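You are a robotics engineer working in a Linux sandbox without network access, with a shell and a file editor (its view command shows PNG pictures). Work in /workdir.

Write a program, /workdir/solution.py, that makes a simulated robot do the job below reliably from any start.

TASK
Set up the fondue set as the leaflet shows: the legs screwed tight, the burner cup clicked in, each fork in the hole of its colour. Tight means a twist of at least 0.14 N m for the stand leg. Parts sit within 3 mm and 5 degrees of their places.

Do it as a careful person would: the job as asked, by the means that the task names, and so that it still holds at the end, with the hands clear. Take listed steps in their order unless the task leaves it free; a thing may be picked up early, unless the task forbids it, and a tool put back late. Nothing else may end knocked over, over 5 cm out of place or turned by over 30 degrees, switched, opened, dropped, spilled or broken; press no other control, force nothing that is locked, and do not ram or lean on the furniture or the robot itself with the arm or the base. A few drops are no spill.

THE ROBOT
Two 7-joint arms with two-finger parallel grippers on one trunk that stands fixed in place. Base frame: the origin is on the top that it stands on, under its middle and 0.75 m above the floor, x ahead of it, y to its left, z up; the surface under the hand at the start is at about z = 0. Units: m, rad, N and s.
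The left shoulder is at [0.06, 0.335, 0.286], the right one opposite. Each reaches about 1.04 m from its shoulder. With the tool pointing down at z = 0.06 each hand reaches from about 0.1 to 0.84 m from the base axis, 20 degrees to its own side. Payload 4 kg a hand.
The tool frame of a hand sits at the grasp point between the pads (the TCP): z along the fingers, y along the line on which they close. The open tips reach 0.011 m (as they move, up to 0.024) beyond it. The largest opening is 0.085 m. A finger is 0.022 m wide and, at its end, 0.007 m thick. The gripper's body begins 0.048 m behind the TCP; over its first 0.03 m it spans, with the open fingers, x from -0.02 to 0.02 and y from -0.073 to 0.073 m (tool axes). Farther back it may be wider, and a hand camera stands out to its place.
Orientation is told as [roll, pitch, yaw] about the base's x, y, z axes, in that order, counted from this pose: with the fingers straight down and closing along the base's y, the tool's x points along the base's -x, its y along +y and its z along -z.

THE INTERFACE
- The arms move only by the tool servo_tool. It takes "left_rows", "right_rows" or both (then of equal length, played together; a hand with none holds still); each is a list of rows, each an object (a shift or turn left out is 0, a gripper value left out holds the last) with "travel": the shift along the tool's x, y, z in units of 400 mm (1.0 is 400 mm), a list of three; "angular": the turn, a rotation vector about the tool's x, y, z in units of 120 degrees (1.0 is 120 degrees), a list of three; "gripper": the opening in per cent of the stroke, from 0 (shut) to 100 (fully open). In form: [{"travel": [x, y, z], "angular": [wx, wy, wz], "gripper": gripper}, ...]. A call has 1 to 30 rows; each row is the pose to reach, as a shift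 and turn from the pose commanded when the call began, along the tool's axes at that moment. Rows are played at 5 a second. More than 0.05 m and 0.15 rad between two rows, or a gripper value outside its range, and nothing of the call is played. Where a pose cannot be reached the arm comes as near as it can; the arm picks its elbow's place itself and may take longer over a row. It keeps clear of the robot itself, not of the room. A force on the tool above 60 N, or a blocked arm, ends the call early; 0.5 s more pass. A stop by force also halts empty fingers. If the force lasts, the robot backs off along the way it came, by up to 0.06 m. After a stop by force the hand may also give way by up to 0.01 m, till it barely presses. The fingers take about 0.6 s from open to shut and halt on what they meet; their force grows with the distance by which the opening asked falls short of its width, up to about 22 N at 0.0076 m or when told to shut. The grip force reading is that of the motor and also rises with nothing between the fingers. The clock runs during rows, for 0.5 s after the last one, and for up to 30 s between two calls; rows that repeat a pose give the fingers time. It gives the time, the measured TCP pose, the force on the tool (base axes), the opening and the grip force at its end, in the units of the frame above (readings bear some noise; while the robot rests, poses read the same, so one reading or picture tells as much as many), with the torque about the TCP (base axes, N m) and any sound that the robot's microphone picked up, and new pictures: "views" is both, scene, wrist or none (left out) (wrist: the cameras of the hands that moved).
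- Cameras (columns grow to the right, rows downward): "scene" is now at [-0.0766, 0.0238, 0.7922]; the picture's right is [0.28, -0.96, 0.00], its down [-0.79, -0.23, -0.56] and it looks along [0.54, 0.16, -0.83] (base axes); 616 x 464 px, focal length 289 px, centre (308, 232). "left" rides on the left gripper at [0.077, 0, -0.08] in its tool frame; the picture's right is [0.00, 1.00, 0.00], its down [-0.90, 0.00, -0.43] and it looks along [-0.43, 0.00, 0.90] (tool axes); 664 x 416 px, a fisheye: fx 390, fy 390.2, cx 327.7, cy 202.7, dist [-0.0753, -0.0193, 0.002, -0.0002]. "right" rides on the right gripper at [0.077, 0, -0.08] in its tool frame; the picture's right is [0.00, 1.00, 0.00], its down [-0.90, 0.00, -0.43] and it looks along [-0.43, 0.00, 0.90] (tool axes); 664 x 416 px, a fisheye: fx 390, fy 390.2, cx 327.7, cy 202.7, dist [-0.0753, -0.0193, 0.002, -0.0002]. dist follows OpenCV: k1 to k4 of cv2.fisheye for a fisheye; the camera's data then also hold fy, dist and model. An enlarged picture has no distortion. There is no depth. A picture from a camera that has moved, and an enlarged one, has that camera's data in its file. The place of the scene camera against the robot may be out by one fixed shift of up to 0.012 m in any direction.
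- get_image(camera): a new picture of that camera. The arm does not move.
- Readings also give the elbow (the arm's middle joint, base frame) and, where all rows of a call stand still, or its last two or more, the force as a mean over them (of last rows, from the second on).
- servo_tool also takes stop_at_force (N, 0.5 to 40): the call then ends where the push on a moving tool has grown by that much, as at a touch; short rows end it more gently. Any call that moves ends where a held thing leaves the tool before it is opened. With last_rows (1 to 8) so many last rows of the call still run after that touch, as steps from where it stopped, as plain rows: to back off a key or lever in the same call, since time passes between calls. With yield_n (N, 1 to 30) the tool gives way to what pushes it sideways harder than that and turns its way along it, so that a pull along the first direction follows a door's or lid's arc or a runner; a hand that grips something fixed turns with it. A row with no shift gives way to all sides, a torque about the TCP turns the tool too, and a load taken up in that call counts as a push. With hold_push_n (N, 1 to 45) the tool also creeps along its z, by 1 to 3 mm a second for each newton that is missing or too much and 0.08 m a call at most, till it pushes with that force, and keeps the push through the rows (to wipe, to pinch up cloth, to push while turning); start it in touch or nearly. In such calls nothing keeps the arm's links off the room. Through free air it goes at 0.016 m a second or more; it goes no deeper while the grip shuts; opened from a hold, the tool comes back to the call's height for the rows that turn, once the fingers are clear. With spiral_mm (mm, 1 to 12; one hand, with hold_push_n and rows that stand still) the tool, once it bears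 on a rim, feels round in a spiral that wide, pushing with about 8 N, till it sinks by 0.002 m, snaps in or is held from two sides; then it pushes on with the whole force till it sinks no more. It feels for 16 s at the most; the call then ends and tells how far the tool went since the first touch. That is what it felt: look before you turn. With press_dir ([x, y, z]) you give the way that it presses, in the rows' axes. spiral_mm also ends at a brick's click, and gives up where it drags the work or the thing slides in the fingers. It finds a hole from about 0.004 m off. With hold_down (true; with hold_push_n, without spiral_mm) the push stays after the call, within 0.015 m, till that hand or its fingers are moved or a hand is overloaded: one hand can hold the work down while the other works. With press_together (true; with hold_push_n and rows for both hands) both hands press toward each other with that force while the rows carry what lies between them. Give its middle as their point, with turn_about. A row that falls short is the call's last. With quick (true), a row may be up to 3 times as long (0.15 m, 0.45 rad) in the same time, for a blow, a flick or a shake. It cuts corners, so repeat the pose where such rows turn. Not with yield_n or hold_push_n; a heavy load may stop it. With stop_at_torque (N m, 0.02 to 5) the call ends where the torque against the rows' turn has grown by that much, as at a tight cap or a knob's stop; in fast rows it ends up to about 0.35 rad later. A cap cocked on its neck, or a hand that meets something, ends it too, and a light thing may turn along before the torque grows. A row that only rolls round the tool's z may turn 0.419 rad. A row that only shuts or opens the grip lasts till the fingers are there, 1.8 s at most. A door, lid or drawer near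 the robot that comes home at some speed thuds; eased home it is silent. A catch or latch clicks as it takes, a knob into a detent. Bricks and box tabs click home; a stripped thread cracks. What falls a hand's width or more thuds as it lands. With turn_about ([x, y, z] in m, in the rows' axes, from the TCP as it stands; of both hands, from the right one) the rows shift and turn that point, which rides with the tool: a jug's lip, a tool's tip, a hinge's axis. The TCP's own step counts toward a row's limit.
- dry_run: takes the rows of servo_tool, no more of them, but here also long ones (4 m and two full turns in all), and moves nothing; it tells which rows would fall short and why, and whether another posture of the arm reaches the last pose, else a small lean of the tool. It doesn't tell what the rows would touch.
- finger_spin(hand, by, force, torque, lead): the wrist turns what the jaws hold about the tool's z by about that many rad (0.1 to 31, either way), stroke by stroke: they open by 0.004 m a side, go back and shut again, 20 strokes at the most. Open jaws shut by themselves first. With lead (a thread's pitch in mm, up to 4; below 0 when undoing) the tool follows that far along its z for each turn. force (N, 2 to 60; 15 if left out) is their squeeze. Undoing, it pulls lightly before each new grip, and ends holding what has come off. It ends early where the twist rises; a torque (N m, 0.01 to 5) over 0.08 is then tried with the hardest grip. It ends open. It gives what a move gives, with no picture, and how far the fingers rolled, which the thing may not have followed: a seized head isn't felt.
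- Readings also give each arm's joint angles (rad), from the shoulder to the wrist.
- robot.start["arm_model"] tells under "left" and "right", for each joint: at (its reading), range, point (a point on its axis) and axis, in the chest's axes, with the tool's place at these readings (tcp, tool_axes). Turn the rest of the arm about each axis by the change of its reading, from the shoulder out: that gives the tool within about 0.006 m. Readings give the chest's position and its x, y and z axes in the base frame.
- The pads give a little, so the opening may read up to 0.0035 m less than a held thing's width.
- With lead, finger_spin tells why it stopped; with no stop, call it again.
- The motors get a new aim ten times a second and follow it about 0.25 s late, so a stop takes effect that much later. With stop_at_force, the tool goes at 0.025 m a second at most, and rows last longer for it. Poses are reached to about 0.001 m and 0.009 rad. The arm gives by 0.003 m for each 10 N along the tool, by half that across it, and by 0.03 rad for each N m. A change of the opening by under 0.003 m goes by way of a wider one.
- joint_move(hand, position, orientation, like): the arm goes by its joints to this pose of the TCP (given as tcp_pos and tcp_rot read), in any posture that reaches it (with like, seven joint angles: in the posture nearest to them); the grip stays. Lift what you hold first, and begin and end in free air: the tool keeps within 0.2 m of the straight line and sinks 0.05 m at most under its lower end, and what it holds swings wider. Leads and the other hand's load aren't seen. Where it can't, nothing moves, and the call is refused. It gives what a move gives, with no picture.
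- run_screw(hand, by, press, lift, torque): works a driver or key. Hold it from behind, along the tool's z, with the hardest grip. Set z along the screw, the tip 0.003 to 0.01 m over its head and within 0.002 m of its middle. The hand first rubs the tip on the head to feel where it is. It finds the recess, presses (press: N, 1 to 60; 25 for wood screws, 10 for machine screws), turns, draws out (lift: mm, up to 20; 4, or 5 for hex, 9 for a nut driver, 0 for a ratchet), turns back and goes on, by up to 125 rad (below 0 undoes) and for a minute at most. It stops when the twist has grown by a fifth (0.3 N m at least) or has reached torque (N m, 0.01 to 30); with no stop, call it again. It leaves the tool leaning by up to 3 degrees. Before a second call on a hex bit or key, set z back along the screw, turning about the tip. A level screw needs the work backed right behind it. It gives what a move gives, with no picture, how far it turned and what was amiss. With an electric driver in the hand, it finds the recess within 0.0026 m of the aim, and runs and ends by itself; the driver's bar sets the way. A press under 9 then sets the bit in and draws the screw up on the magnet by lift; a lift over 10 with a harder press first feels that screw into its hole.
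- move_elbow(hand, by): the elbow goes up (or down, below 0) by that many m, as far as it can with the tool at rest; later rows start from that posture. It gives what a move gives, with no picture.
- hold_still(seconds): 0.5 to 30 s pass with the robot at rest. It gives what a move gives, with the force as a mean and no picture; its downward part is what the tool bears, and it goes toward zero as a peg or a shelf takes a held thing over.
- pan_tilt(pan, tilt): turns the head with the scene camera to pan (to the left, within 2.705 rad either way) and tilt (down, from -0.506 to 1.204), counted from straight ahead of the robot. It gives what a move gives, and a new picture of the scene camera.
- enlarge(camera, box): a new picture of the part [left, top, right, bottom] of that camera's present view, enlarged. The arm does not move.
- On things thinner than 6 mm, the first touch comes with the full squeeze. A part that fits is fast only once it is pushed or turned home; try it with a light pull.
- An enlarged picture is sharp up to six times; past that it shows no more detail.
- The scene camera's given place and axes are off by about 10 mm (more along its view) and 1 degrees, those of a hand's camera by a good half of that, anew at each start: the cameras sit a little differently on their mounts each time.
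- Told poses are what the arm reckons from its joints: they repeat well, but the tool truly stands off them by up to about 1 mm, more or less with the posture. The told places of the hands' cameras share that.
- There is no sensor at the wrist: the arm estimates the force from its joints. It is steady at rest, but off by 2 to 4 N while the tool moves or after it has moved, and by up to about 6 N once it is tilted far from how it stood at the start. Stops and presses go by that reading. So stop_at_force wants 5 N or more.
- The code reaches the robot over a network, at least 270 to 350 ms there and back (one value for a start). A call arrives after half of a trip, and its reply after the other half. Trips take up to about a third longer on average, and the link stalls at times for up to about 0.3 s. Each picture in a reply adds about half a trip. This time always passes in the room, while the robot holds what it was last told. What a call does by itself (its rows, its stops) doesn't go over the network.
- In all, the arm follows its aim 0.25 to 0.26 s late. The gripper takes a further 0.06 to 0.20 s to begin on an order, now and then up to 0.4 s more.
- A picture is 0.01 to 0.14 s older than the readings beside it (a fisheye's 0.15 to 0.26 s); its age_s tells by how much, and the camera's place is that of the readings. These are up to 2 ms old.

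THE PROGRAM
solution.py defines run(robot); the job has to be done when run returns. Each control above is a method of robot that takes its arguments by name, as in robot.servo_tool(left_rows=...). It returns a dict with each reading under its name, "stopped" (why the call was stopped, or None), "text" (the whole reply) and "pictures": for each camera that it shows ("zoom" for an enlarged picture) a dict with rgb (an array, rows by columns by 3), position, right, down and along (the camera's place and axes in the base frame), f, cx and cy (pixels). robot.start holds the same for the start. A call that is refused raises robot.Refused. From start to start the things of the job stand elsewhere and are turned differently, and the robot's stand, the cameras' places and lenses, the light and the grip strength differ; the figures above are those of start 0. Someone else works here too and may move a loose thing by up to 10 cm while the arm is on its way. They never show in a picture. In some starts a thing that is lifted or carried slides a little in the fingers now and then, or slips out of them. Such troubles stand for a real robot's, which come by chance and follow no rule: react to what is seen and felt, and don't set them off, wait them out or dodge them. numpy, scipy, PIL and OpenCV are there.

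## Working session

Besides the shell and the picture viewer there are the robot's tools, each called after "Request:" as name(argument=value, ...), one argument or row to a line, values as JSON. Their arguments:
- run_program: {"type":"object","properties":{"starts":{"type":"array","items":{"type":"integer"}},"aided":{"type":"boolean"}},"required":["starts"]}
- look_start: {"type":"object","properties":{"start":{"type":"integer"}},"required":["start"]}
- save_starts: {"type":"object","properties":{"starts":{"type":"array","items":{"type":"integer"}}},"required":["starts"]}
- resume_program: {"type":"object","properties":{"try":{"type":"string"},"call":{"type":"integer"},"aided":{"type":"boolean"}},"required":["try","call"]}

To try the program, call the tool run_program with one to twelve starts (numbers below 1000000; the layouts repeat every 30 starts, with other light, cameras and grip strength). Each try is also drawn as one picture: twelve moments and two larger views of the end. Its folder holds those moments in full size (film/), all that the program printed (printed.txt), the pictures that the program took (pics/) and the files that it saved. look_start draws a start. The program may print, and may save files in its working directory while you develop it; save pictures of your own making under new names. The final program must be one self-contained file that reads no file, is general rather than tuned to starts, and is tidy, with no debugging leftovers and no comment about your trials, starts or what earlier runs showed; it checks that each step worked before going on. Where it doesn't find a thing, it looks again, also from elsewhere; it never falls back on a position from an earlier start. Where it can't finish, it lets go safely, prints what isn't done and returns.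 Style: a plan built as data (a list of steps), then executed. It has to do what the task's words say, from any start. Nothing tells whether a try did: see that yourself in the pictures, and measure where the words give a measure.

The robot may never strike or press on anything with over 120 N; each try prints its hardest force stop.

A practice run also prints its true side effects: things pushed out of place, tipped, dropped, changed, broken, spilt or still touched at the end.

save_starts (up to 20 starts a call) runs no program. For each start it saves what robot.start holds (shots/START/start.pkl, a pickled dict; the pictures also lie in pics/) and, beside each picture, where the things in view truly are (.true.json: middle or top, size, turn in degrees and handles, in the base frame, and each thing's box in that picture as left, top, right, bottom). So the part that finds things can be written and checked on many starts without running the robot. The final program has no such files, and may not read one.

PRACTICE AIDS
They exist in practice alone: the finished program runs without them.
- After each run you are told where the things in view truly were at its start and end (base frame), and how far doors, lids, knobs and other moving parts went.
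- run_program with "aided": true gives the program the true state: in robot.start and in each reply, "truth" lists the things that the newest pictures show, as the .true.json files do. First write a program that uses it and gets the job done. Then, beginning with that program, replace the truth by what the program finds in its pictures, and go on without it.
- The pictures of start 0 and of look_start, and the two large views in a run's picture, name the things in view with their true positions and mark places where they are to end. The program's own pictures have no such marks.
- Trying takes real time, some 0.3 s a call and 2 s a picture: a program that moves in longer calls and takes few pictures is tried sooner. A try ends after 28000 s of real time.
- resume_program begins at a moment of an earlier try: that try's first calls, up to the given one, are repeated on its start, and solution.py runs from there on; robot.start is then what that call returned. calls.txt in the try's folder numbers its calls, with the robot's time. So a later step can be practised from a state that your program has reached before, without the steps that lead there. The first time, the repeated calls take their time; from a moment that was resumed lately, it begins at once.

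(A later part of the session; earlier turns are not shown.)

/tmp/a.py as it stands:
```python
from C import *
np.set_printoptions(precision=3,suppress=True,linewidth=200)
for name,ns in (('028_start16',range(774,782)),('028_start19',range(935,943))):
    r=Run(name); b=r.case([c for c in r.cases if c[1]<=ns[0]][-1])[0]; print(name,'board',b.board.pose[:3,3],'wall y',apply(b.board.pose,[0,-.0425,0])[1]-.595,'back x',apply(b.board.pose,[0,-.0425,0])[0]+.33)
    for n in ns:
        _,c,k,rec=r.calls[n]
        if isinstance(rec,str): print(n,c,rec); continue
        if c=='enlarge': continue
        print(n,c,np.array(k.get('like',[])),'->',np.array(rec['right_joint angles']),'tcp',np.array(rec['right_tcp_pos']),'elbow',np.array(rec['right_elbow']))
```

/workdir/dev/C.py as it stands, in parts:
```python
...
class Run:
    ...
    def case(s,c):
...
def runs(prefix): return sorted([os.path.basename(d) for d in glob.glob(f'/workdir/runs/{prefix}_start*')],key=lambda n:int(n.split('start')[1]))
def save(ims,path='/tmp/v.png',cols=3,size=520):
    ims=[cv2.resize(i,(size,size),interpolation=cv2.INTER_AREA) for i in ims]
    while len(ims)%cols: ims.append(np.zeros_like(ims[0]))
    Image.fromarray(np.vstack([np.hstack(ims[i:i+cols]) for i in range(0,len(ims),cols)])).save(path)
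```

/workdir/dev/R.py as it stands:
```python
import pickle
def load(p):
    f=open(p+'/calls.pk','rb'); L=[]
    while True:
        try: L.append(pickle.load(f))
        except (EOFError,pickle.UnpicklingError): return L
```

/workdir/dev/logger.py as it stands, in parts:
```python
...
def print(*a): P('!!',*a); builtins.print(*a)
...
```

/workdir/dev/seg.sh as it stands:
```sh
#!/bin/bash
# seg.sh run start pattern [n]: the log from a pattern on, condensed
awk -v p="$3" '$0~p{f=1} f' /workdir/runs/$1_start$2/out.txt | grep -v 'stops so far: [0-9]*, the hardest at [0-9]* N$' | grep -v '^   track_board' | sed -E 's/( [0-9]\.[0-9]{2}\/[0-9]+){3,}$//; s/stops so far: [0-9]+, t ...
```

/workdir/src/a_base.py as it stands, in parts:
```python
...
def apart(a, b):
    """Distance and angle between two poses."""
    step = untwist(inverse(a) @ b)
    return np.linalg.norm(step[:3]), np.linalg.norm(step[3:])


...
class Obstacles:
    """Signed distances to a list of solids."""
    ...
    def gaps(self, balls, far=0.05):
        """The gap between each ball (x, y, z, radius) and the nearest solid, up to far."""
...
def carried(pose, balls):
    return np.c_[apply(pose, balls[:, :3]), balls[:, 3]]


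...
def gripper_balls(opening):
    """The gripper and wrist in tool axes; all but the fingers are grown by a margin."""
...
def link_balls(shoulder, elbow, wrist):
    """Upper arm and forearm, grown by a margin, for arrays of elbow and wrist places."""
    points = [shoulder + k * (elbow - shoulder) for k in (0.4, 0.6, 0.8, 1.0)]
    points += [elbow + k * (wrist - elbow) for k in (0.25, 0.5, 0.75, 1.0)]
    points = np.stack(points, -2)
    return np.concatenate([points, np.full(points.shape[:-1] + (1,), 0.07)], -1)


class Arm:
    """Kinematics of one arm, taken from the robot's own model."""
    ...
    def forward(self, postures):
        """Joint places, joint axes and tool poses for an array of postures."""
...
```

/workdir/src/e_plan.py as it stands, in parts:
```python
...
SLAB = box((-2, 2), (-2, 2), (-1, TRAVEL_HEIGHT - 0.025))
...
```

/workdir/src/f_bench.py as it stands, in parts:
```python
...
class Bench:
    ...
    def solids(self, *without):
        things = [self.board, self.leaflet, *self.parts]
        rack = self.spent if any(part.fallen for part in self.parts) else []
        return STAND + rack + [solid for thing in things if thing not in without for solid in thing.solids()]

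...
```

```bash
cd /workdir/dev; echo "PP=$PYTHONPATH"; cp /tmp/a.py ./_a.py; python3 _a.py
```

```text
028_start16 board [0.346 0.091 0.   ] wall y -0.5460189040793335 back x 0.6758493619770212
776 servo_tool [] -> [-0.358  1.405 -0.021  1.847  2.093 -1.766  0.087] tcp [ 0.375 -0.161  0.125] elbow [ 0.447 -0.48   0.355]
777 joint_move [-0.361  1.28  -0.025  1.934  2.085 -1.782  0.051] -> [-0.377  1.283 -0.052  1.936  2.093 -1.758  0.042] tcp [ 0.372 -0.159  0.175] elbow [ 0.433 -0.483  0.406]
778 joint_move [-0.026  0.918 -0.026  1.802  1.01  -0.324 -0.127] -> [-0.223  1.065 -0.054  1.932  1.656 -1.117  0.005] tcp [ 0.517 -0.126  0.055] elbow [ 0.418 -0.417  0.49 ]
779 servo_tool [] -> [-0.414  0.958  0.044  1.904  1.963 -1.318 -0.133] tcp [ 0.485 -0.23   0.109] elbow [ 0.373 -0.474  0.527]
780 servo_tool [] -> [-0.414  0.958  0.044  1.904  1.96  -1.314 -0.131] tcp [ 0.486 -0.23   0.108] elbow [ 0.373 -0.473  0.527]
781 joint_move [-0.08   0.564  0.013  1.97   0.961 -0.137 -0.199] -> [-0.082  0.564  0.005  1.972  0.892 -0.134 -0.127] tcp [ 0.66  -0.349  0.145] elbow [ 0.284 -0.354  0.642]
028_start19 board [0.345 0.09  0.   ] wall y -0.5478896333315136 back x 0.674705943730631
935 servo_tool [] -> [ 0.03   0.374 -0.045  1.901  0.272  0.911  1.286] tcp [ 0.449 -0.364  0.171] elbow [ 0.213 -0.331  0.678]
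936 servo_tool [] -> [ 0.028  0.372 -0.045  1.899  0.271  0.915  1.29 ] tcp [ 0.448 -0.365  0.172] elbow [ 0.213 -0.331  0.678]
937 joint_move [-0.128 -0.172 -0.155  1.859  0.658  0.241  0.894] -> [-0.122 -0.175 -0.154  1.859  0.686  0.246  0.86 ] tcp [ 0.591 -0.353  0.572] elbow [-0.014 -0.326  0.7  ]
938 joint_move [-0.284 -0.717 -0.265  1.819  1.044 -0.433  0.498] -> [ 0.819 -0.49  -0.122  1.878  2.032  0.599  0.007] tcp [ 0.369 -0.126  0.843] elbow [-0.072 -0.479  0.657]
939 servo_tool [] -> [ 0.819 -0.49  -0.122  1.878  2.03   0.599  0.007] tcp [ 0.369 -0.126  0.843] elbow [-0.072 -0.479  0.657]
940 servo_tool [] -> [ 0.819 -0.49  -0.122  1.878  2.03   0.599  0.007] tcp [ 0.369 -0.126  0.843] elbow [-0.072 -0.479  0.657]
941 joint_move joint_move was refused: it found no way there; nothing moved
942 joint_move [ 0.852 -0.101  0.072  1.554  2.163  0.107  0.164] -> [ 0.864 -0.099  0.079  1.559  2.197  0.12   0.129] tcp [0.489 0.053 0.795] elbow [ 0.037 -0.365  0.705]
```

```bash
cd /workdir/dev; cat > t_jm.py <<'E'
from C import *
np.set_printoptions(precision=2,suppress=True,linewidth=220)
tot=0
for pre in sys.argv[1:]:
  for name in runs(pre):
    L=load(f'/workdir/runs/{name}'); last=L[0]; arms={h:Arm(L[0]['arm_model'][h],np.array(L[0]['chest position'])) for h in('left','right')}
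    for n,c,k,rec in L[1:]:
        if c=='joint_move':
            tot+=1; h=k['hand']; q0=np.array(last[h+'_joint angles']); like=np.array(k['like'])
            tools=arms[h].forward(np.linspace(q0,like,9))[2]; pl=tools[:,:3,3]; sag=min(pl[0,2],pl[-1,2])-pl[:,2].min(); bow=np.linalg.norm(pl-np.linspace(pl[0],pl[-1],9),axis=1).max()
            if isinstance(rec,str): print(name,n,h[0],'REF',q0,like,'sag %.3f bow %.3f'%(sag,bow),pl[-1]); continue
            q=np.array(rec[h+'_joint angles'])
            if np.abs(q-like)[:4].max()>.2 or np.abs(q-like).max()>.7 or rec['stopped']: print(name,n,h[0],'STOP' if rec['stopped'] else 'dev',q0,like,q-like,'sag %.3f bow %.3f'%(sag,bow))
        if not isinstance(rec,str) and 'left_tcp_pos' in rec: last=rec
print(tot)
E
python3 t_jm.py 026 028 | cut -c5-230 | tail -60
```

```text
start5 487 r REF [ 0.34 -1.27 -2.23  2.06  0.05  1.28 -2.22] [ 0.62 -1.34 -2.22  2.32  0.13  1.17 -2.19] sag 0.000 bow 0.004 [ 0.06 -0.21  0.21]
start5 489 r REF [ 0.5  -1.32 -2.19  2.2   0.07  1.23 -2.17] [ 0.62 -1.34 -2.22  2.32  0.13  1.17 -2.19] sag 0.000 bow 0.001 [ 0.06 -0.21  0.21]
start5 491 r REF [ 0.59 -1.37 -2.15  2.26  0.06  1.2  -2.11] [ 0.62 -1.34 -2.22  2.32  0.13  1.17 -2.19] sag 0.000 bow 0.000 [ 0.06 -0.21  0.21]
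start5 493 r REF [ 0.63 -1.34 -2.16  1.99  0.05  1.52 -2.11] [ 0.17 -1.04 -1.08  2.16  0.07  1.48 -1.1 ] sag 0.000 bow 0.041 [ 0.1  -0.24  0.32]
start5 495 r REF [ 0.4  -1.22 -1.59  2.08  0.04  1.5  -1.56] [ 0.17 -1.04 -1.08  2.16  0.07  1.48 -1.1 ] sag 0.000 bow 0.010 [ 0.1  -0.24  0.32]
start5 497 r REF [ 0.28 -1.15 -1.31  2.12  0.04  1.49 -1.29] [ 0.17 -1.04 -1.08  2.16  0.07  1.48 -1.1 ] sag 0.000 bow 0.003 [ 0.1  -0.24  0.32]
start5 498 r REF [ 0.28 -1.15 -1.31  2.12  0.04  1.49 -1.29] [ 0.22 -1.1  -1.19  2.14  0.05  1.49 -1.2 ] sag 0.000 bow 0.001 [ 0.08 -0.23  0.32]
start5 535 r REF [ 0.06 -1.19 -2.24  1.81 -0.02  1.37 -2.26] [ 0.54 -1.08 -1.88  2.31 -0.04  1.18 -2.15] sag 0.000 bow 0.010 [ 0.04 -0.22  0.19]
start5 537 r REF [ 0.29 -1.11 -2.09  2.06 -0.01  1.27 -2.25] [ 0.54 -1.08 -1.88  2.31 -0.04  1.18 -2.15] sag 0.000 bow 0.003 [ 0.04 -0.22  0.19]
start5 539 r REF [ 0.41 -1.09 -1.99  2.19 -0.02  1.22 -2.2 ] [ 0.54 -1.08 -1.88  2.31 -0.04  1.18 -2.15] sag 0.000 bow 0.001 [ 0.04 -0.22  0.19]
start5 541 r REF [ 0.48 -1.1  -1.92  2.25 -0.04  1.2  -2.15] [ 0.54 -1.08 -1.88  2.31 -0.04  1.18 -2.15] sag 0.000 bow 0.000 [ 0.04 -0.22  0.19]
start5 644 r STOP [ 1.28  0.59 -0.01  1.88  0.34  1.38  0.2 ] [ 0.54 -0.04 -1.01  2.27  0.21  1.03 -0.94] [ 0.27  0.24  0.4  -0.15  0.03  0.13  0.48] sag 0.000 bow 0.016
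start5 719 r REF [ 0.05 -1.18 -2.24  1.82 -0.01  1.37 -2.25] [ 0.5  -1.15 -2.21  2.12  0.07  1.52 -2.27] sag 0.000 bow 0.009 [ 0.01 -0.26  0.22]
start5 721 r REF [ 0.29 -1.19 -2.19  1.97  0.01  1.45 -2.23] [ 0.5  -1.15 -2.21  2.12  0.07  1.52 -2.27] sag 0.000 bow 0.003 [ 0.01 -0.26  0.22]
start5 723 r REF [ 0.43 -1.21 -2.14  2.05  0.01  1.49 -2.18] [ 0.5  -1.15 -2.21  2.12  0.07  1.52 -2.27] sag 0.000 bow 0.001 [ 0.01 -0.26  0.22]
start5 725 r REF [ 0.5  -1.23 -2.11  2.08  0.01  1.5  -2.15] [ 0.5  -1.15 -2.21  2.12  0.07  1.52 -2.27] sag 0.000 bow 0.001 [ 0.01 -0.26  0.22]
start5 843 r dev [ 0.29 -1.29 -1.43  1.52 -0.02  1.4  -2.08] [ 0.52 -1.34 -0.74  1.51  0.08  1.12 -2.  ] [ 0.22  0.32 -0.47 -0.01  0.61  0.19 -0.51] sag 0.000 bow 0.034
start5 860 r REF [-0.16  0.58 -0.02  1.44 -0.01  1.49 -0.05] [-0.63  0.81 -0.87  1.68 -0.39  1.59  2.21] sag 0.014 bow 0.051 [ 0.33 -0.18  0.3 ]
start5 989 r REF [-0.08  0.65  0.    1.5  -0.04  1.36 -0.1 ] [-0.47  0.61 -0.47  1.42 -0.73  1.83  2.13] sag 0.000 bow 0.041 [ 0.42 -0.18  0.4 ]
start7 198 r REF [-0.14  0.54 -0.01  1.64  0.03  1.15  0.12] [-0.7   0.84 -0.82  1.61 -0.45  1.83  2.23] sag 0.005 bow 0.074 [ 0.33 -0.23  0.35]
start7 267 l REF [ 0.9   0.56 -0.01  1.73  0.65 -0.37 -1.48] [ 0.64  0.69 -0.06  1.85  1.3  -1.56 -0.46] sag 0.000 bow 0.048 [ 0.27 -0.23  0.41]
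start7 315 r REF [-0.3   0.61  0.02  1.51  0.03  1.2   0.2 ] [-0.78  0.86 -0.81  1.57 -0.55  1.72  2.17] sag 0.008 bow 0.080 [ 0.39 -0.23  0.35]
start8 227 l REF [ 0.82  0.31 -0.02  1.98 -0.04  1.03 -0.27] [ 0.91  0.43 -0.25  2.05 -1.1  -0.36  0.02] sag 0.009 bow 0.099 [ 0.39 -0.16  0.22]
start8 389 r REF [ 0.85  0.84 -0.22  1.31 -0.11  0.21  1.31] [ 1.22  1.24 -0.32  0.85 -1.08 -0.42  1.23] sag 0.000 bow 0.058 [0.36 0.57 0.17]
start8 424 r REF [ 1.1   1.23 -0.63  0.83 -1.52 -0.45  1.78] [ 0.89  1.08 -0.32  0.88 -1.    0.56  0.39] sag 0.000 bow 0.058 [0.36 0.5  0.25]
start8 425 r REF [ 1.1   1.23 -0.63  0.83 -1.52 -0.45  1.78] [ 0.99  1.15 -0.48  0.85 -1.26  0.06  1.08] sag 0.000 bow 0.015 [0.37 0.57 0.25]
start8 631 l dev [-0.02 -0.23 -0.01  1.3  -0.01  1.07 -1.56] [-0.62  0.02 -0.01  1.69 -0.29  1.21  0.5 ] [ 0.2  -0.01  0.21  0.01 -0.01 -0.    0.01] sag 0.000 bow 0.039
start8 860 r REF [ 0.46  0.62 -0.02  1.56 -0.09  1.33 -0.22] [-0.08  0.61 -0.47  1.42 -0.79  1.73  2.08] sag 0.000 bow 0.041 [ 0.36 -0.03  0.4 ]
start8 929 r REF [ 0.34  0.58 -0.02  1.63 -0.04  1.3  -0.13] [ 0.1   0.54 -0.    1.47 -1.04  1.76  2.14] sag 0.000 bow 0.046 [ 0.42 -0.03  0.4 ]
start8 1029 r STOP [ 0.05  1.1  -0.12  1.83  1.98 -1.74 -0.3 ] [ 0.28  0.9  -0.1   1.73  1.49 -0.94 -0.8 ] [-0.14  0.   -0.01  0.15  0.29 -0.46  0.3 ] sag 0.000 bow 0.030
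start10 55 r dev [ 0.14  0.04 -0.14  1.91  0.01  1.19  0.24] [ 0.27  0.04  0.    1.91 -0.    1.19  2.35] [-0.2   0.01 -0.21 -0.01  0.01 -0.   -0.01] sag 0.000 bow 0.000
start13 43 l REF [ 1.03  0.67 -0.01  1.66  0.62  0.    0.98] [ 0.75  0.75  0.    2.1   1.4  -1.34 -0.29] sag 0.003 bow 0.065 [ 0.18 -0.19  0.24]
start13 270 l REF [-0.34  0.25  0.04  2.09 -0.01  0.81 -1.2 ] [ 0.06  0.4   0.02  2.14 -1.06 -0.3  -0.42] sag 0.005 bow 0.071 [0.61 0.39 0.2 ]
start13 630 l REF [-0.35  0.24  0.03  2.09 -0.01  0.8  -1.16] [ 0.05  0.4   0.01  2.14 -1.07 -0.3  -0.4 ] sag 0.004 bow 0.071 [0.61 0.39 0.2 ]
start13 1079 r REF [-0.08 -0.02  0.07  2.04  0.59  0.62 -0.2 ] [-0.13 -0.01  0.06  2.07  1.18 -0.1  -0.31] sag 0.000 bow 0.035 [ 0.61 -0.4   0.43]
start13 1082 r REF [-0.1  -0.01  0.09  2.07  1.22 -0.1  -0.34] [-0.15 -0.01  0.08  2.09  1.79 -0.82 -0.43] sag 0.000 bow 0.033 [ 0.53 -0.21  0.4 ]
start13 1136 r REF [-0.11  0.4  -0.03  1.75 -0.01  1.36 -0.03] [-0.41  0.68 -0.48  1.69 -0.71  1.54  2.32] sag 0.004 bow 0.041 [ 0.39 -0.13  0.3 ]
start16 619 r REF [ 0.05 -0.03  0.06  2.09  0.59  0.53 -0.22] [-0.01  0.    0.06  2.17  1.12 -0.15 -0.26] sag 0.000 bow 0.029 [ 0.59 -0.32  0.37]
start16 778 r STOP [-0.38  1.28 -0.05  1.94  2.09 -1.76  0.04] [-0.03  0.92 -0.03  1.8   1.01 -0.32 -0.13] [-0.2   0.15 -0.03  0.13  0.65 -0.79  0.13] sag 0.009 bow 0.098
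start19 701 r REF [ 0.01  0.01  0.06  2.02  0.59  0.56 -0.12] [-0.04  0.03  0.06  2.12  1.14 -0.13 -0.2 ] sag 0.000 bow 0.031 [ 0.6  -0.34  0.38]
start19 725 r dev [ 0.25  0.05 -0.16  2.    0.66  0.43 -0.29] [ 0.53 -0.04 -0.01  1.92  0.02  1.1  -0.27] [-0.23  0.   -0.23 -0.   -0.    0.    0.  ] sag 0.001 bow 0.026
start19 740 r REF [-0.38 -0.19 -0.23  2.01  0.91  0.04 -0.19] [-0.46 -0.17 -0.22  2.1   1.5  -0.65 -0.27] sag 0.000 bow 0.031 [ 0.55 -0.25  0.51]
start19 839 r REF [ 0.31 -0.4   0.16  1.49  0.96  0.02 -0.34] [ 0.25 -0.4   0.16  1.57  1.54 -0.75 -0.49] sag 0.000 bow 0.037 [ 0.38 -0.12  0.9 ]
start19 906 r REF [ 0.79 -0.26  0.49  2.08  1.64 -0.12 -1.11] [ 0.69  0.2   0.24  1.92  1.15  0.6  -0.25] sag 0.000 bow 0.033 [ 0.61 -0.23  0.35]
start19 938 r STOP [-0.12 -0.17 -0.15  1.86  0.69  0.25  0.86] [-0.28 -0.72 -0.26  1.82  1.04 -0.43  0.5 ] [ 1.1   0.23  0.14  0.06  0.99  1.03 -0.49] sag 0.000 bow 0.070
start19 941 r REF [ 0.82 -0.49 -0.12  1.88  2.03  0.6   0.01] [ 0.89  0.29  0.27  1.23  2.3  -0.38  0.32] sag 0.000 bow 0.059 [0.58 0.19 0.64]
start19 1000 r dev [-0.14 -0.46  0.07  1.67  1.18 -0.18 -0.9 ] [-0.13 -0.72  0.04  1.56  0.65  0.46 -1.19] [-0.23  0.01  0.03 -0.   -0.6  -0.07  0.48] sag 0.000 bow 0.032
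start22 357 r STOP [ 1.07  0.42  0.    1.94 -0.11  1.31  0.09] [ 1.07  0.78 -0.    1.34 -0.81  1.    0.97] [ 0.12 -0.24  0.05  0.36  0.46  0.09 -0.58] sag 0.019 bow 0.025
start22 522 l dev [-2.16 -0.2   0.34  2.34 -1.14  1.64 -0.64] [-0.4   0.02  0.38  2.12 -0.92  0.78 -0.23] [-0.41  0.01 -0.42 -0.01  0.   -0.01 -0.  ] sag 0.000 bow 0.051
start22 637 r STOP [ 1.27  1.09  0.08  0.59 -1.25  0.87  1.4 ] [ 1.25  1.26 -0.    0.74 -1.47  0.77  1.81] [-0.02  0.   -0.06  0.    0.05 -0.03  0.  ] sag 0.000 bow 0.004
start22 767 r STOP [0.29 0.59 0.07 1.89 0.55 1.26 0.56] [0.29 0.34 0.06 1.67 0.54 1.66 0.8 ] [-0.    0.01 -0.    0.02  0.   -0.04 -0.02] sag 0.000 bow 0.010
start22 884 r REF [ 0.25 -0.09 -0.27  1.63  0.38  0.43 -0.28] [ 0.31 -0.04 -0.19  1.65  0.92 -0.28 -0.4 ] sag 0.000 bow 0.032 [0.55 0.02 0.73]
start22 921 r REF [ 0.34  0.3  -0.1   1.67  0.45  0.4  -0.39] [ 0.23  0.01 -0.29  1.77  1.05 -0.37 -0.47] sag 0.000 bow 0.054 [0.53 0.06 0.63]
start22 958 l REF [ 0.29  0.02  0.33  1.86  1.    0.1  -0.62] [-0.11 -0.09  0.27  2.32  2.05 -1.41 -0.64] sag 0.000 bow 0.092 [0.31 0.14 0.38]
start22 959 l REF [ 0.29  0.02  0.33  1.86  1.    0.1  -0.62] [ 0.09 -0.04  0.3   2.09  1.53 -0.66 -0.63] sag 0.000 bow 0.029 [0.58 0.25 0.45]
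start22 1042 l dev [-0.05 -0.04 -0.12  1.76  0.85 -0.09  0.05] [-0.05 -0.6  -0.21  1.37  0.01  1.18  0.1 ] [ 0.97  0.11  0.02  0.    0.86  0.3  -0.64] sag 0.000 bow 0.090
start27 739 r REF [ 0.21  0.18 -0.01  1.96  0.45  0.36 -0.14] [ 0.22 -0.15 -0.02  2.19  1.1  -0.36 -0.26] sag 0.000 bow 0.044 [ 0.52 -0.12  0.47]
start27 784 r REF [-0.14 -0.16 -0.15  1.39  0.72 -0.   -0.43] [-0.13 -0.14 -0.15  1.38  1.47 -0.72 -0.37] sag 0.000 bow 0.043 [ 0.51 -0.11  0.89]
start27 883 r REF [ 0.23  0.39 -0.02  1.52 -0.03  1.41 -0.16] [-0.35  0.74 -0.42  1.37 -0.88  1.83  2.13] sag 0.005 bow 0.065 [ 0.45 -0.13  0.4 ]
```

```bash
cd /workdir/dev; cat > _a.py <<'E'
from C import *
np.set_printoptions(precision=3,suppress=True,linewidth=200)
for name,n in (('028_start16',778),('028_start8',1029)):
    r=Run(name); arm=Arm(r.start['arm_model']['right'],np.array(r.start['chest position']))
    m=n-1
    while 'right_tcp_pos' not in r.calls[m][3]: m-=1
    q0=np.array(r.calls[m][3]['right_joint angles']); k=r.calls[n][2]; like=np.array(k['like'])
    print(arm.forward(np.linspace(q0,like,9))[2][:,:3,3]); print(k['position'], r.calls[n][3]['text'][:1500])
E
python3 _a.py; sed -n 770,782p ../runs/028_start16/calls.txt | cut -c1-200
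```

```text
[[ 0.372 -0.16   0.175]
 [ 0.414 -0.136  0.127]
 [ 0.462 -0.126  0.084]
 [ 0.513 -0.128  0.049]
 [ 0.563 -0.141  0.023]
 [ 0.609 -0.163  0.008]
 [ 0.647 -0.19   0.001]
 [ 0.675 -0.219  0.003]
 [ 0.691 -0.246  0.01 ]]
[0.6908819520749702, -0.2460073939722619, 0.010018314717219479] clock: 1956.2
left_tcp_pos: [0.4997, 0.3305, 0.6797]
left_tcp_rot: [0.998, -0.003, -1.574]
left_wrist_force: [1.2, 1.8, 0.9]
left_ft_torque: [0.12, 0.31, -0.13]
left_opening: 0.0364
left_grasp_force: 0.1
left_joint angles: [0.003, -0.229, 0.012, 1.295, -0.012, 1.077, -1.559]
left_elbow: [-0.036, 0.3361, 0.696]
right_tcp_pos: [0.5174, -0.1259, 0.0552]
right_tcp_rot: [0.362, 1.127, -1.358]
right_wrist_force: [-9.1, -0.9, 0.8]
right_ft_torque: [0.11, -0.35, -0.81]
right_opening: 0.0204
right_grasp_force: 0.0
right_joint angles: [-0.223, 1.065, -0.054, 1.932, 1.656, -1.117, 0.005]
right_elbow: [0.4182, -0.4169, 0.4901]
the right upper arm leant on something, up to 13 N
chest position: [0.0, -0.0, 0.2856]
chest axes: [[1.0, 0.0001, 0.0001], [-0.0001, 1.0, 0.0], [-0.0001, 0.0, 1.0]]
head pan, tilt: [0.133, 1.107]
stops so far: 1, the hardest at 63 N
stopped (right hand): the force on the tool passed its limit at 63 N (the readings are from after the stop); the commanded pose is now the measured one
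[[ 0.34  -0.01   0.23 ]
 [ 0.357  0.014  0.211]
 [ 0.378  0.035  0.194]
 [ 0.4    0.055  0.179]
 [ 0.425  0.071  0.167]
 [ 0.45   0.086  0.158]
 [ 0.477  0.097  0.151]
 [ 0.503  0.107  0.147]
 [ 0.529  0.113  0.146]]
[0.5293553367410269, 0.11339073149713341, 0.14596459932156536] clock: 2920.0
left_tcp_pos: [0.4998, 0.3304, 0.68]
left_tcp_rot: [0.004, 1.0, 3.14]
left_wrist_force: [-2.1, -1.3, -2.7]
left_ft_torque: [0.17, -0.62, -0.15]
left_opening: 0.0
left_grasp_force: 22.6
left_joint angles: [0.005, -0.23, 0.014, 1.297, -0.012, 1.075, 0.014]
left_elbow: [-0.0359, 0.3361, 0.696]
right_tcp_pos: [0.3908, 0.0507, 0.2079]
right_tcp_rot: [-0.695, 1.377, -1.939]
right_wrist_force: [-2.0, -3.9, 7.6]
right_ft_torque: [-0.66, -0.6, -0.06]
right_opening: 0.0194
right_grasp_force: 0.0
right_joint angles: [0.136, 0.906, -0.105, 1.876, 1.778, -1.403, -0.499]
right_elbow: [0.3879, -0.291, 0.5458]
chest position: [-0.0001, 0.0001, 0.2858]
chest axes: [[1.0, 0.0, 0.0001], [0.0, 1.0, 0.0], [-0.0001, 0.0, 1.0]]
head pan, tilt: [0.12, 1.042]
stops so far: 1, the hardest at 62 N
stopped (right hand): the force on the tool passed its limit at 62 N (the readings are from after the stop); the commanded pose is now the measured one
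770 1943.9 s servo_tool
771 1945.2 s servo_tool
772 1947.6 s servo_tool
773 1948.0 s enlarge
774 1948.5 s enlarge
775 1951.4 s servo_tool
776 1952.9 s joint_move
777 1956.2 s joint_move
778 1962.9 s servo_tool
779 1965.3 s servo_tool
780 1970.0 s joint_move
781 1974.6 s joint_move
782 1974.9 s enlarge
```

```bash
cd /workdir; dev/seg.sh 028 16 '== put the blue' 26; cd dev; cat > _a.py <<'E'
from C import *
for f in ('d_hand','e_plan'): exec(open(f'/workdir/src/{f}.py').read())
np.set_printoptions(precision=3,suppress=True,linewidth=200)
r=Run('028_start16'); arm=Arm(r.start['arm_model']['right'],np.array(r.start['chest position']))
b=r.case([c for c in r.cases if c[1]<=775][-1])[0]
for n in (772,775,776,777,780,781):
    rec=r.calls[n][3] if n in r.calls else None
    if not rec or 'right_tcp_pos' not in rec: continue
    q=np.array(rec['right_joint angles']); pts,_,tools=arm.forward(q[None]); balls=carried(tools[0],gripper_balls(.019)); lb=link_balls(arm.shoulder,pts[:,3],pts[:,5]).reshape(-1,4)
    print(n,r.calls[n][1],tools[0][:3,3],tools[0][:3,2],[(nm,round(Obstacles(s).gaps(balls).min(),3),round(Obstacles(s).gaps(lb).min(),3)) for nm,s in (('slab',[SLAB]),('room',b.room),('things',b.solids()))])
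E
python3 _a.py
```

```text
== put the blue fork into its hole #707 t 1806.5
   choose_carry #707 right cost 4.8 tilt 0.20 at [ 288.4 -208.9   22.0]
   review #714 0.97 err [ 0.1  0.4 -0.0] lean 90.0/90 
   pinpoint #716 True [-0.7 -1.0 -0.1 -0.5  0.2 -0.0] err [-0.1  0.1 -0.3] lean 89.5/90 0.91/95
  INJECT blue fork way #726 at [  17.0 -157.8  249.8] lean 102
 # 727 servo_tool 1848.9 heard: thud
!! SB: the blue fork has slipped from the fingers.
   search #738 found [] 
   search #738 found [] 0.66/88 0.69/90
   locate #738 blue fork search 0.00 -> 0.88 err [-0.1 -0.5 -2.6] lean 147.3/147 at [   6.3 -222.4   54.8]
   choose_carry #738 right cost 5.4 tilt 0.75 at [344.3 -66.9 154.9]
   review #741 0.85 err [-1.9  7.0 -2.6] lean 147.3/147 [blue fork MOVED [-1.4  7.5  0.0]]
   pinpoint #743 True [-0.3  0.9 -0.6  0.0  0.2 -0.1] err [-1.8  6.5 -1.6] lean 147.3/147 0.80/86
   take #749 hold 0 opening 12.8 slant 1.82 
   way_out [0.0 0.0 0.0]
   in_hand #761 [0.3 4.7 0.3 1.1 0.1 0.0] err [-0.6  3.2 -1.8] lean 1.4/0 0.59/56 0.73/64
   in_hand #764 [ 0.1  1.3  1.4 -0.2  0.0 -0.0] err [ 0.2  0.4 -0.5] lean 0.2/2 0.64/56 0.70/64
   in_hand #767 [-0.0  0.5  0.5 -0.1  0.0 -0.0] err [ 0.2  0.3 -0.8] lean 0.3/1 0.62/56 0.81/64
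 # 771 servo_tool 1943.9 stopped in row 30 (right hand): force
   lower #771 short -0.9 F [-3.3 -1.8  0.9] 
   sits #775 True [ 0.6  0.3 -0.2 -0.4 -0.1 -0.1] err [0.2 2.7 0.6] lean 0.4/0 0.80/87 0.89/87
== put the white fork into its hole #775 t 1947.6
   choose_carry #775 right cost 4.1 tilt 0.20 at [ 289.0 -176.0   22.0]
 # 777 joint_move 1952.9 the right upper arm leant on something, up to 11 N
 # 778 joint_move 1956.2 the right upper arm leant on something, up to 13 N | stopped (right hand): the force on the tool passed its limit at 63 N (the readings are from 
!! SB: the right arm was stopped: stopped (right hand): the force on the tool passed its limit at 63 N (the readings are from after the stop); the commanded pose is now t
772 servo_tool [ 0.362 -0.075  0.148] [-0.144  0.954  0.265] [('slab', np.float64(-0.089), np.float64(-0.103)), ('room', np.float64(0.05), np.float64(0.05)), ('things', np.float64(0.002), np.float64(0.022))]
776 servo_tool [ 0.374 -0.161  0.125] [-0.143  0.954  0.264] [('slab', np.float64(-0.112), np.float64(-0.127)), ('room', np.float64(0.034), np.float64(-0.004)), ('things', np.float64(0.002), np.float64(0.046))]
777 joint_move [ 0.372 -0.16   0.175] [-0.146  0.953  0.266] [('slab', np.float64(-0.062), np.float64(-0.077)), ('room', np.float64(0.036), np.float64(-0.008)), ('things', np.float64(0.049), np.float64(0.045))]
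780 servo_tool [ 0.486 -0.23   0.108] [ 0.119  0.918 -0.377] [('slab', np.float64(-0.019), np.float64(0.05)), ('room', np.float64(-0.024), np.float64(-0.039)), ('things', np.float64(0.05), np.float64(0.044))]
781 joint_move [ 0.66  -0.349  0.145] [ 0.64   0.047 -0.767] [('slab', np.float64(0.017), np.float64(0.05)), ('room', np.float64(-0.012), np.float64(0.05)), ('things', np.float64(0.05), np.float64(0.043))]
```

```bash
cd /workdir/dev; cat > _a.py <<'E'
from C import *
np.set_printoptions(precision=2,suppress=True,linewidth=220)
R=[]
for pre in ('024','025','026','027','028'):
  for name in runs(pre):
    L=load(f'/workdir/runs/{name}'); last=L[0]; arms={h:Arm(L[0]['arm_model'][h],np.array(L[0]['chest position'])) for h in('left','right')}
    for n,c,k,rec in L[1:]:
        if c=='joint_move':
            h=k['hand']; q0=np.array(last[h+'_joint angles']); like=np.array(k['like'])
            pts,_,tools=arms[h].forward(np.linspace(q0,like,9)); pl=tools[:,:3,3]; bow=np.linalg.norm(pl-np.linspace(pl[0],pl[-1],9),axis=1).max()
            ref=isinstance(rec,str); de=0 if ref or rec['stopped'] and 'outside' not in rec['stopped'] else np.linalg.norm(np.array(rec[h+'_elbow'])-pts[-1,3])
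            R.append((ref,de,bow,np.abs(np.linspace(q0,like,9)[:,5]).min(),np.abs(like-q0).max(),np.abs(like-q0)[:6].max(),like[1],abs(like[5]),apart(tools[0],tools[-1])[1],np.arccos(np.clip(tools[0,:3,2]@tools[-1,:3,2],-1,1))))
            if de>.06: print(name,n,h[0],'%.2f'%de,q0,like,np.array(rec[h+'_joint angles'])-like,'bow %.3f'%bow)
        if not isinstance(rec,str) and 'left_tcp_pos' in rec: last=rec
R=np.array(R); print(len(R),R[:,0].sum(),np.percentile(R[:,1],[50,90,99,99.9])*1e3); np.save('/tmp/jm.npy',R)
for j,nm,edges in ((2,'bow',[0,.01,.02,.03,.05,.07,.1,1]),(3,'minq6',[0,.1,.2,.4,.7,1,3]),(5,'dq',[0,.3,.5,.7,1,1.5,2,4]),(6,'q2',[-2,-.6,-.3,0,.3,.6,2]),(9,'axis turn',[0,.3,.5,.7,1,1.5,3.2])):
    print(nm,[(e,int(m.sum()),int(R[m,0].sum()),int((R[m,1]>.06).sum())) for e,f in zip(edges,edges[1:]) for m in [(R[:,j]>=e)&(R[:,j]<f)]])
E
python3 _a.py
```

```text
028_start0 402 l 0.08 [ 0.54 -0.25 -0.51  1.56 -0.32  0.73  0.68] [ 0.31 -0.65 -0.35  1.56 -0.82  0.4   0.54] [ 0.3   0.06 -0.01  0.    0.87 -0.11 -0.71] bow 0.025
028_start2 239 l 0.27 [ 1.23  0.01  0.01  1.33 -2.22 -1.5   0.03] [ 1.06 -0.73  0.49  1.28 -2.39 -1.19 -0.37] [-1.2   0.41  0.14  0.01  1.66  2.38 -2.17] bow 0.051
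028_start5 843 r 0.16 [ 0.29 -1.29 -1.43  1.52 -0.02  1.4  -2.08] [ 0.52 -1.34 -0.74  1.51  0.08  1.12 -2.  ] [ 0.22  0.32 -0.47 -0.01  0.61  0.19 -0.51] bow 0.034
028_start19 938 r 0.27 [-0.12 -0.17 -0.15  1.86  0.69  0.25  0.86] [-0.28 -0.72 -0.26  1.82  1.04 -0.43  0.5 ] [ 1.1   0.23  0.14  0.06  0.99  1.03 -0.49] bow 0.070
028_start19 1000 r 0.06 [-0.14 -0.46  0.07  1.67  1.18 -0.18 -0.9 ] [-0.13 -0.72  0.04  1.56  0.65  0.46 -1.19] [-0.23  0.01  0.03 -0.   -0.6  -0.07  0.48] bow 0.032
028_start22 1042 l 0.21 [-0.05 -0.04 -0.12  1.76  0.85 -0.09  0.05] [-0.05 -0.6  -0.21  1.37  0.01  1.18  0.1 ] [ 0.97  0.11  0.02  0.    0.86  0.3  -0.64] bow 0.090
7124 116.0 [ 1.94  4.94 10.14 24.39]
bow [(0, 1996, 13, 0), (0.01, 765, 3, 0), (0.02, 858, 2, 1), (0.03, 2021, 59, 2), (0.05, 650, 25, 1), (0.07, 834, 14, 2), (0.1, 0, 0, 0)]
minq6 [(0, 383, 53, 3), (0.1, 65, 3, 0), (0.2, 202, 1, 0), (0.4, 186, 1, 1), (0.7, 1082, 1, 0), (1, 5206, 57, 2)]
dq [(0, 1625, 11, 0), (0.3, 1099, 2, 0), (0.5, 2078, 25, 4), (0.7, 1758, 68, 1), (1, 498, 9, 1), (1.5, 64, 1, 0), (2, 2, 0, 0)]
q2 [(-2, 95, 17, 6), (-0.6, 250, 3, 0), (-0.3, 1326, 24, 0), (0, 1530, 15, 0), (0.3, 1939, 16, 0), (0.6, 1984, 41, 0)]
axis turn [(0, 2890, 13, 1), (0.3, 868, 7, 2), (0.5, 1508, 28, 1), (0.7, 1160, 35, 1), (1, 671, 33, 1), (1.5, 27, 0, 0)]
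```

```bash
cd /workdir; dev/seg.sh 028 7 'INJECT .* leg' 16 | grep -v '^ # '; echo; dev/seg.sh 028 10 'INJECT .* leg' 16| grep -v '^ # '; echo;  dev/seg.sh 028 13 'INJECT .* leg' 60 | grep -v '^ # '
```

```text
  INJECT second leg way #117 at [ 17.8  44.2 189.9] lean 17
!! SB: the second leg has slipped from the fingers.
   search #128 found []
   search #128 found ['second leg']
   locate #128 second leg search 0.62 -> 0.74 err [0.4 1.1 1.4] lean 93.7/93 at [48.2 -3.8 30.1]
   choose_carry #128 right cost 1.1 tilt 0.00 at [160.9   6.8   0.0]
   review #131 0.88 err [ 0.2  0.8 -0.5] lean 0.0/0  0.92/111 0.86/118
   pinpoint #133 True [0.5 0.2 0.0 0.0 0.0 0.1] err [ 0.7  1.0 -0.5] lean 0.0/0 0.89/112
   in_hand #144 [ 0.2  0.3  0.6  0.3  0.3 -0.0] err [ 1.0 -1.0  0.6] lean 0.4/0 0.84/99 0.84/99
   in_hand #147 [ 0.2 -0.1  0.1 -0.1 -0.1 -0.0] err [ 0.1 -0.0  0.1] lean 0.2/0 0.79/100 0.80/100
   lower #151 short 0.5 F [0.1 0.3 0.0] 
   sits #155 True [ 0.1  0.2  0.6  0.2 -0.1 -0.1] err [1.1 0.1 0.9] lean 0.2/0 0.82/112 0.83/112
   confirm #155  leg -162.0 z28.0  leg 129.0 z65.0  leg 4.0 z69.0 
== screw down the second leg #155 t 411.3

  INJECT first leg way #42 at [-49.6 -66.2 190.0] lean 80
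!! SB: the first leg has slipped from the fingers.
   search #56 found ['first leg'] 0.67/75 0.62/39
   locate #56 first leg search 0.57 -> 0.65 err [-0.7 -0.5  0.0] lean 93.4/93 at [-44.1 -76.1  28.6]
   choose_carry #56 left cost 1.1 tilt 0.00 at [ 230.4 -298.4    0.0]
   review #61 0.85 err [ 1.2  0.9 -0.5] lean 0.0/0 
   pinpoint #63 True [-0.3 -0.1  0.0  0.0  0.0 -0.0] err [ 1.0  0.8 -0.5] lean 0.0/0 0.86/110
   in_hand #75 [ 0.2 -0.0  0.3  0.0 -0.0 -0.0] err [ 1.3  1.3 -0.0] lean 0.2/0 0.92/89 0.90/94
   in_hand #78 [-0.0  0.0  0.0  0.0  0.0  0.0] err [0.4 1.5 0.2] lean 0.2/0 0.84/89 0.93/94
   lower #82 short 14.8 F [-0.8  0.8 -1.2] 
   in_hand #86 [-0.1  0.1 -0.0  0.1  0.1  0.0] err [ 0.7  1.5 -0.3] lean 0.2/0 0.89/89 0.93/94
   lower #90 short 14.5 F [-0.1 -1.2  1.8] 

  INJECT first leg way #46 at [-211.5 -231.5  189.5] lean 80
!! SB: the first leg has slipped from the fingers.
   search #63 found ['first leg']
   locate #63 first leg search 0.77 -> 0.84 err [ 0.3  0.1 -0.3] lean 93.5/93 at [-255.3 -277.5   10.3]
   choose_carry #63 right cost 1.0 tilt 0.00 at [250.4  60.1   0.0]
   review #69 0.82 err [ 0.5  0.0 -0.5] lean 0.0/0 
   pinpoint #71 True [0.1 0.4 0.0 0.0 0.0 0.0] err [ 0.6  0.4 -0.5] lean 0.0/0 0.83/109
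   in_hand #82 [ 0.2 -0.4  0.1 -0.1 -0.2  0.0] err [ 1.0 -0.9  0.2] lean 0.2/0 0.83/83 0.77/94
   in_hand #85 [ 0.1 -0.0  0.1 -0.0 -0.1 -0.0] err [ 0.8 -0.5  0.4] lean 0.2/0 0.86/83 0.80/94
   lower #89 short 0.3 F [ 0.3 -0.1 -0.1] 
   sits #93 True [ 0.1  0.2  1.0  0.0 -0.1 -0.2] err [ 0.4 -0.5  0.8] lean 0.1/0 0.78/109 0.88/109
   confirm #93  leg -10.0 z10.0  leg -82.0 z69.0  leg 177.0 z47.0 
== screw down the first leg #93 t 212.8
   cheapest_grasp #93 right cost 0.3 tilt 0.00
   pinpoint #98 True [0.2 0.1 0.0 0.0 0.0 0.1] err [ 0.4 -0.8 -0.5] lean 0.0/0 0.88/110
   sits #109 True [ 0.2  0.3  0.8  0.1 -0.1 -0.2] err [0.5 0.3 0.5] lean 0.1/0 0.80/110 0.85/110
   confirm #109  leg -10.0 z10.0  leg -76.0 z65.0  leg 177.0 z47.0 
== tighten the first leg #109 t 352.1
   cheapest_grasp #109 right cost 1.3 tilt 0.52
   pinpoint #114 True [-0.1 -0.4  0.0  0.0  0.0  0.0] err [ 0.7 -0.4 -0.5] lean 0.0/0 0.85/108
   grip #120 0.0000 -> 0.0256 42.7 N
   grip #122 0.0207 -> 0.0256 24.9 N
   nip #129 True 25.6/-0.12 24.8/0.01 24.1/-0.01 24.8/0.10 25.6/0.16 40.3/-0.04 yaw -81.0 elbow [164.0 -60.0 590.9]
   grip #130 0.0207 -> 0.0259 24.9 N
   nip #137 True 25.9/0.09 25.6/0.08 24.5/-0.18 24.8/0.13 25.6/0.04 40.3/-0.20 yaw -81.0 elbow [164.1 -60.0 591.0]
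   sits #140 True [-0.6  0.3  0.8  0.1 -0.0  0.2] err [0.2 0.7 0.3] lean 0.1/0 0.67/114 0.82/114
   confirm #140  leg -10.0 z10.0  leg -81.0 z65.0  leg 177.0 z47.0 
== put on the second leg #140 t 400.1
   choose_carry #140 right cost 0.9 tilt 0.00 at [137.9 126.3   0.0]
   review #144 0.86 err [ 1.2 -0.4 -0.5] lean 0.0/0  0.86/111 0.93/103
   pinpoint #146 True [-0.4  0.2  0.0  0.0  0.0  0.0] err [ 0.7 -0.2 -0.5] lean 0.0/0 0.89/110
   in_hand #157 [ 0.2 -0.2 -0.0 -0.3 -0.0 -0.0] err [ 1.4 -0.5  0.2] lean 0.2/0 0.77/84 0.74/97
   in_hand #160 [ 0.1  0.0  0.1 -0.0 -0.1  0.0] err [ 0.9 -0.3 -0.8] lean 0.2/0 0.82/84 0.77/97
   lower #164 short 0.5 F [-0.3 -1.8 -0.4] 
   sits #168 True [-0.1 -0.0  1.1  0.0 -0.1  0.1] err [1.4 0.3 0.4] lean 0.1/0 0.83/111 0.84/111
   confirm #168  leg -10.0 z10.0  leg -81.0 z65.0  leg 163.0 z69.0 
== screw down the second leg #168 t 444.5
   cheapest_grasp #168 right cost 0.3 tilt 0.00
   pinpoint #173 True [ 0.1 -0.1  0.0  0.0  0.0  0.0] err [ 1.3  0.1 -0.5] lean 0.0/0 0.84/110
   sits #182 True [ 0.1 -0.0  0.8 -0.1  0.1 -0.2] err [ 1.0 -0.8  0.5] lean 0.1/0 0.81/111 0.86/111
   confirm #182  leg -10.0 z10.0  leg -81.0 z65.0  leg 168.0 z65.0 
== tighten the second leg #182 t 573.3
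   cheapest_grasp #182 right cost 1.3 tilt 0.52
   pinpoint #187 True [-0.1 -0.2  0.0  0.0  0.0 -0.0] err [ 1.5 -0.9 -0.5] lean 0.0/0 0.80/103
   grip #193 0.0000 -> 0.0245 42.8 N
   grip #195 0.0207 -> 0.0245 16.6 N
   nip #202 True 24.5/0.06 24.8/0.07 25.6/0.29 25.9/0.09 25.2/0.16 39.6/0.09 yaw 162.0 elbow [235.9 -49.1 544.8]
   grip #203 0.0207 -> 0.0245 16.8 N
   nip #210 True 24.5/-0.22 24.8/0.22 25.6/0.29 25.9/0.00 25.2/0.10 39.6/-0.22 yaw 162.0 elbow [234.0 -45.8 543.0]
   sits #213 True [-0.3  0.3  0.5 -0.0 -0.1 -0.1] err [ 0.2 -0.2  0.3] lean 0.1/0 0.75/110 0.88/110
   confirm #213  leg -10.0 z10.0  leg -82.0 z65.0  leg 162.0 z65.0 
== put on the third leg #213 t 625.6
   choose_carry #213 NONE
```

```bash
cd /workdir; dev/seg.sh 028 13 '== put on the third leg' 50 | grep -v '^ # '; echo ...;  dev/seg.sh 028 19 'INJECT .* leg' 400 | grep -v '^ # ' | awk '/third leg #/{f=1} f' | head -30
```

```text
== put on the third leg #213 t 625.6
   choose_carry #213 NONE
   choose_carry #213 left cost 4.0 tilt 0.66 at [ 151.2 -202.5   12.5]
   review #220 0.89 err [-0.3  0.1 -0.3] lean 93.5/93  0.89/84 0.90/119
   pinpoint #222 True [ 0.8  0.9  0.1  0.0 -0.2 -0.0] err [ 0.3 -0.2  0.5] lean 93.5/93 0.85/74
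   take #228 hold 0 opening 15.8 slant 2.29 
   way_out [0.0 0.0 0.0]
   choose_spot #232 lean 63 tool 1.20 at [366.9 430.8  42.9] 
   in_hand #239 [-0.3 -0.2  0.1 -0.0  0.3 -0.0] err [-0.8  0.7  0.1] lean 62.7/63 0.92/51 0.92/51
   lower #241 short 1.3 F [ 1.4  1.2 -2.4] 
   search #253 found ['third leg']
   locate #253 third leg search 0.64 -> 0.75 err [-0.8  0.3 -0.5] lean 93.8/93 at [-30.9 405.0  10.1]
   choose_carry #253 NONE
   choose_carry #253 left cost 2.5 tilt 0.00 at [367.3 406.9  12.6]
   review #257 0.86 err [-0.5  0.2 -0.5] lean 93.8/93  0.86/90
   pinpoint #259 True [ 0.6  0.4 -0.1 -0.4  0.2 -0.0] err [-1.3  0.1  0.3] lean 93.5/93 0.78/111
   take #265 hold 0 opening 15.8 slant 1.64 
   way_out [0.0 0.0 0.0]
   choose_spot #269 lean 25 tool 1.20 at [367.3 467.5  53.5] 
   in_hand #276 [-0.3 -1.3  0.2 -0.8  0.1 -0.1] err [-0.0  0.3 -0.4] lean 24.4/25 0.83/82 0.80/82
   lower #278 short 3.4 F [ 0.9 -0.3  1.6] 
   search #289 found ['third leg']
   locate #289 third leg search 0.70 -> 0.80 err [-0.6 -0.1  1.1] lean 93.8/93 at [-31.0 470.5  11.7]
   choose_carry #289 NONE
   choose_carry #289 right cost 3.6 tilt 0.75 at [367.1 472.5  14.2]
   review #294 0.54 err [ 0.4 -0.2  1.1] lean 93.8/93  0.54/83
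   pinpoint #296 True [-0.9 -0.7  0.1  0.2  2.4 -0.1] err [-0.7 -0.2  0.3] lean 93.9/93 0.85/74
   take #302 hold 0 opening 15.8 slant 2.39 
   way_out [0.0 0.0 0.0]
   choose_spot #306 lean 68 tool 1.20 at [403.7 473.2  38.2] 
   in_hand #309 [ 0.7  0.8 -1.0 -0.2 -0.6  0.1] err [-2.1 -0.7  1.1] lean 68.0/68 0.83/54 0.85/54
   lower #311 short 2.6 F [-3.1 -0.2  0.4] 
!! SB: the third leg is still awkward to take.
   search #322 found ['third leg']
   locate #322 third leg search 0.78 -> 0.81 err [0.1 0.2 0.1] lean 93.1/93 at [ 12.0 442.9  10.6]
   choose_carry #322 NONE
   choose_carry #322 left cost 2.5 tilt 0.20 at [391.6 449.5  12.6]
   review #325 0.60 err [ 3.0 -1.9  0.1] lean 93.1/93  0.60/90
   pinpoint #327 True [ 2.3 -0.9 -0.2 -0.1 -0.8  0.0] err [ 1.4 -1.2 -0.8] lean 93.0/93 0.46/90
   take #333 hold 0 opening 15.8 slant 1.83 
   way_out [0.0 0.0 0.0]
   choose_spot #337 lean 36 tool 1.20 at [367.1 467.8  53.4] 
   in_hand #342 [-0.3  1.3  0.1  0.3  0.1 -0.1] err [-0.6 -0.7  0.0] lean 36.4/36 0.88/74 0.77/74
   lower #344 short 2.2 F [ 2.3 -0.1  0.3] 
   search #357 found ['third leg']
...
== screw down the third leg #340 t 948.9
   cheapest_grasp #340 left cost 0.3 tilt 0.00
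   pinpoint #345 True [-0.1  0.2  0.0  0.0  0.0 -0.0] err [-1.1  0.2 -0.5] lean 0.0/0 0.88/112
   sits #356 True [-0.1  0.1  0.9 -0.2 -0.2 -0.1] err [-1.3 -0.1  1.0] lean 0.3/0 0.86/110 0.92/110
   confirm #356  leg -39.0 z65.0  leg 137.0 z65.0  leg 171.0 z65.0 
== tighten the third leg #356 t 1093.4
   cheapest_grasp #356 left cost 1.5 tilt 0.52
   pinpoint #362 True [ 0.7 -0.1  0.0  0.0  0.0 -0.1] err [-1.0  0.3 -0.5] lean 0.0/0 0.87/93
   grip #368 0.0000 -> 0.0250 32.1 N
   grip #370 0.0191 -> 0.0250 28.0 N
   nip #377 True 25.0/0.11 25.0/0.34 25.6/0.18 25.9/0.04 25.3/0.01 39.7/-0.10 yaw 162.0 elbow [337.2 415.0 591.0]
   grip #378 0.0191 -> 0.0243 25.3 N
   nip #385 True 24.3/-0.30 25.0/0.22 25.6/0.11 25.9/0.15 25.3/-0.16 39.7/-0.11 yaw 162.0 elbow [336.9 416.0 589.8]
   sits #388 True [ 0.3 -0.2  0.6 -0.1 -0.3 -0.2] err [-0.1 -0.5  0.8] lean 0.3/0 0.84/107 0.95/107
   confirm #388  leg -39.0 z65.0  leg 137.0 z65.0  leg 162.0 z65.0 
== click the burner cup in #388 t 1143.0
   choose_carry #388 right cost 2.1 tilt 0.00 at [165.5  20.4   0.0]
   review #394 0.88 err [-0.3  0.8  0.0] lean 0.0/0  0.88/115 0.80/97
   pinpoint #396 True [ 0.2 -0.8  0.0  0.0  0.0 -0.0] err [-0.1  0.0  0.0] lean 0.0/0 0.68/110
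  INJECT burner cup way #405 at [-31.4 -11.6 169.8] lean 17
!! SB: the burner cup has slipped from the fingers.
   search #418 found ['burner cup'] 0.56/107 0.56/107
   locate #418 burner cup search 0.84 -> 0.83 err [-0.6  0.1 -0.1] lean 0.8/0 at [-21.5 -21.4  29.9]
   choose_carry #418 left cost 1.9 tilt 0.01 at [324.4  69.3  22.9]
   review #421 0.84 err [-0.4 -0.4 -0.1] lean 0.8/0  0.84/115
   pinpoint #423 True [ 0.2 -0.5  0.2 -0.6 -0.4 -0.0] err [-0.4 -0.8  0.1] lean 0.2/0 0.95/108
   take #429 hold 0 opening 55.0 slant 0.00 
   way_out [0.0 0.0 0.0]
   in_hand #436 [ 0.1  0.2  0.3 -0.2 -0.1 -0.0] err [-0.3 -0.0 -0.1] lean 0.4/0 0.90/105 0.88/105
   in_hand #439 [-0.0 -0.1  0.0 -0.1  0.0 -0.0] err [-0.4 -0.5  0.2] lean 0.4/0 0.92/105 0.89/105
```

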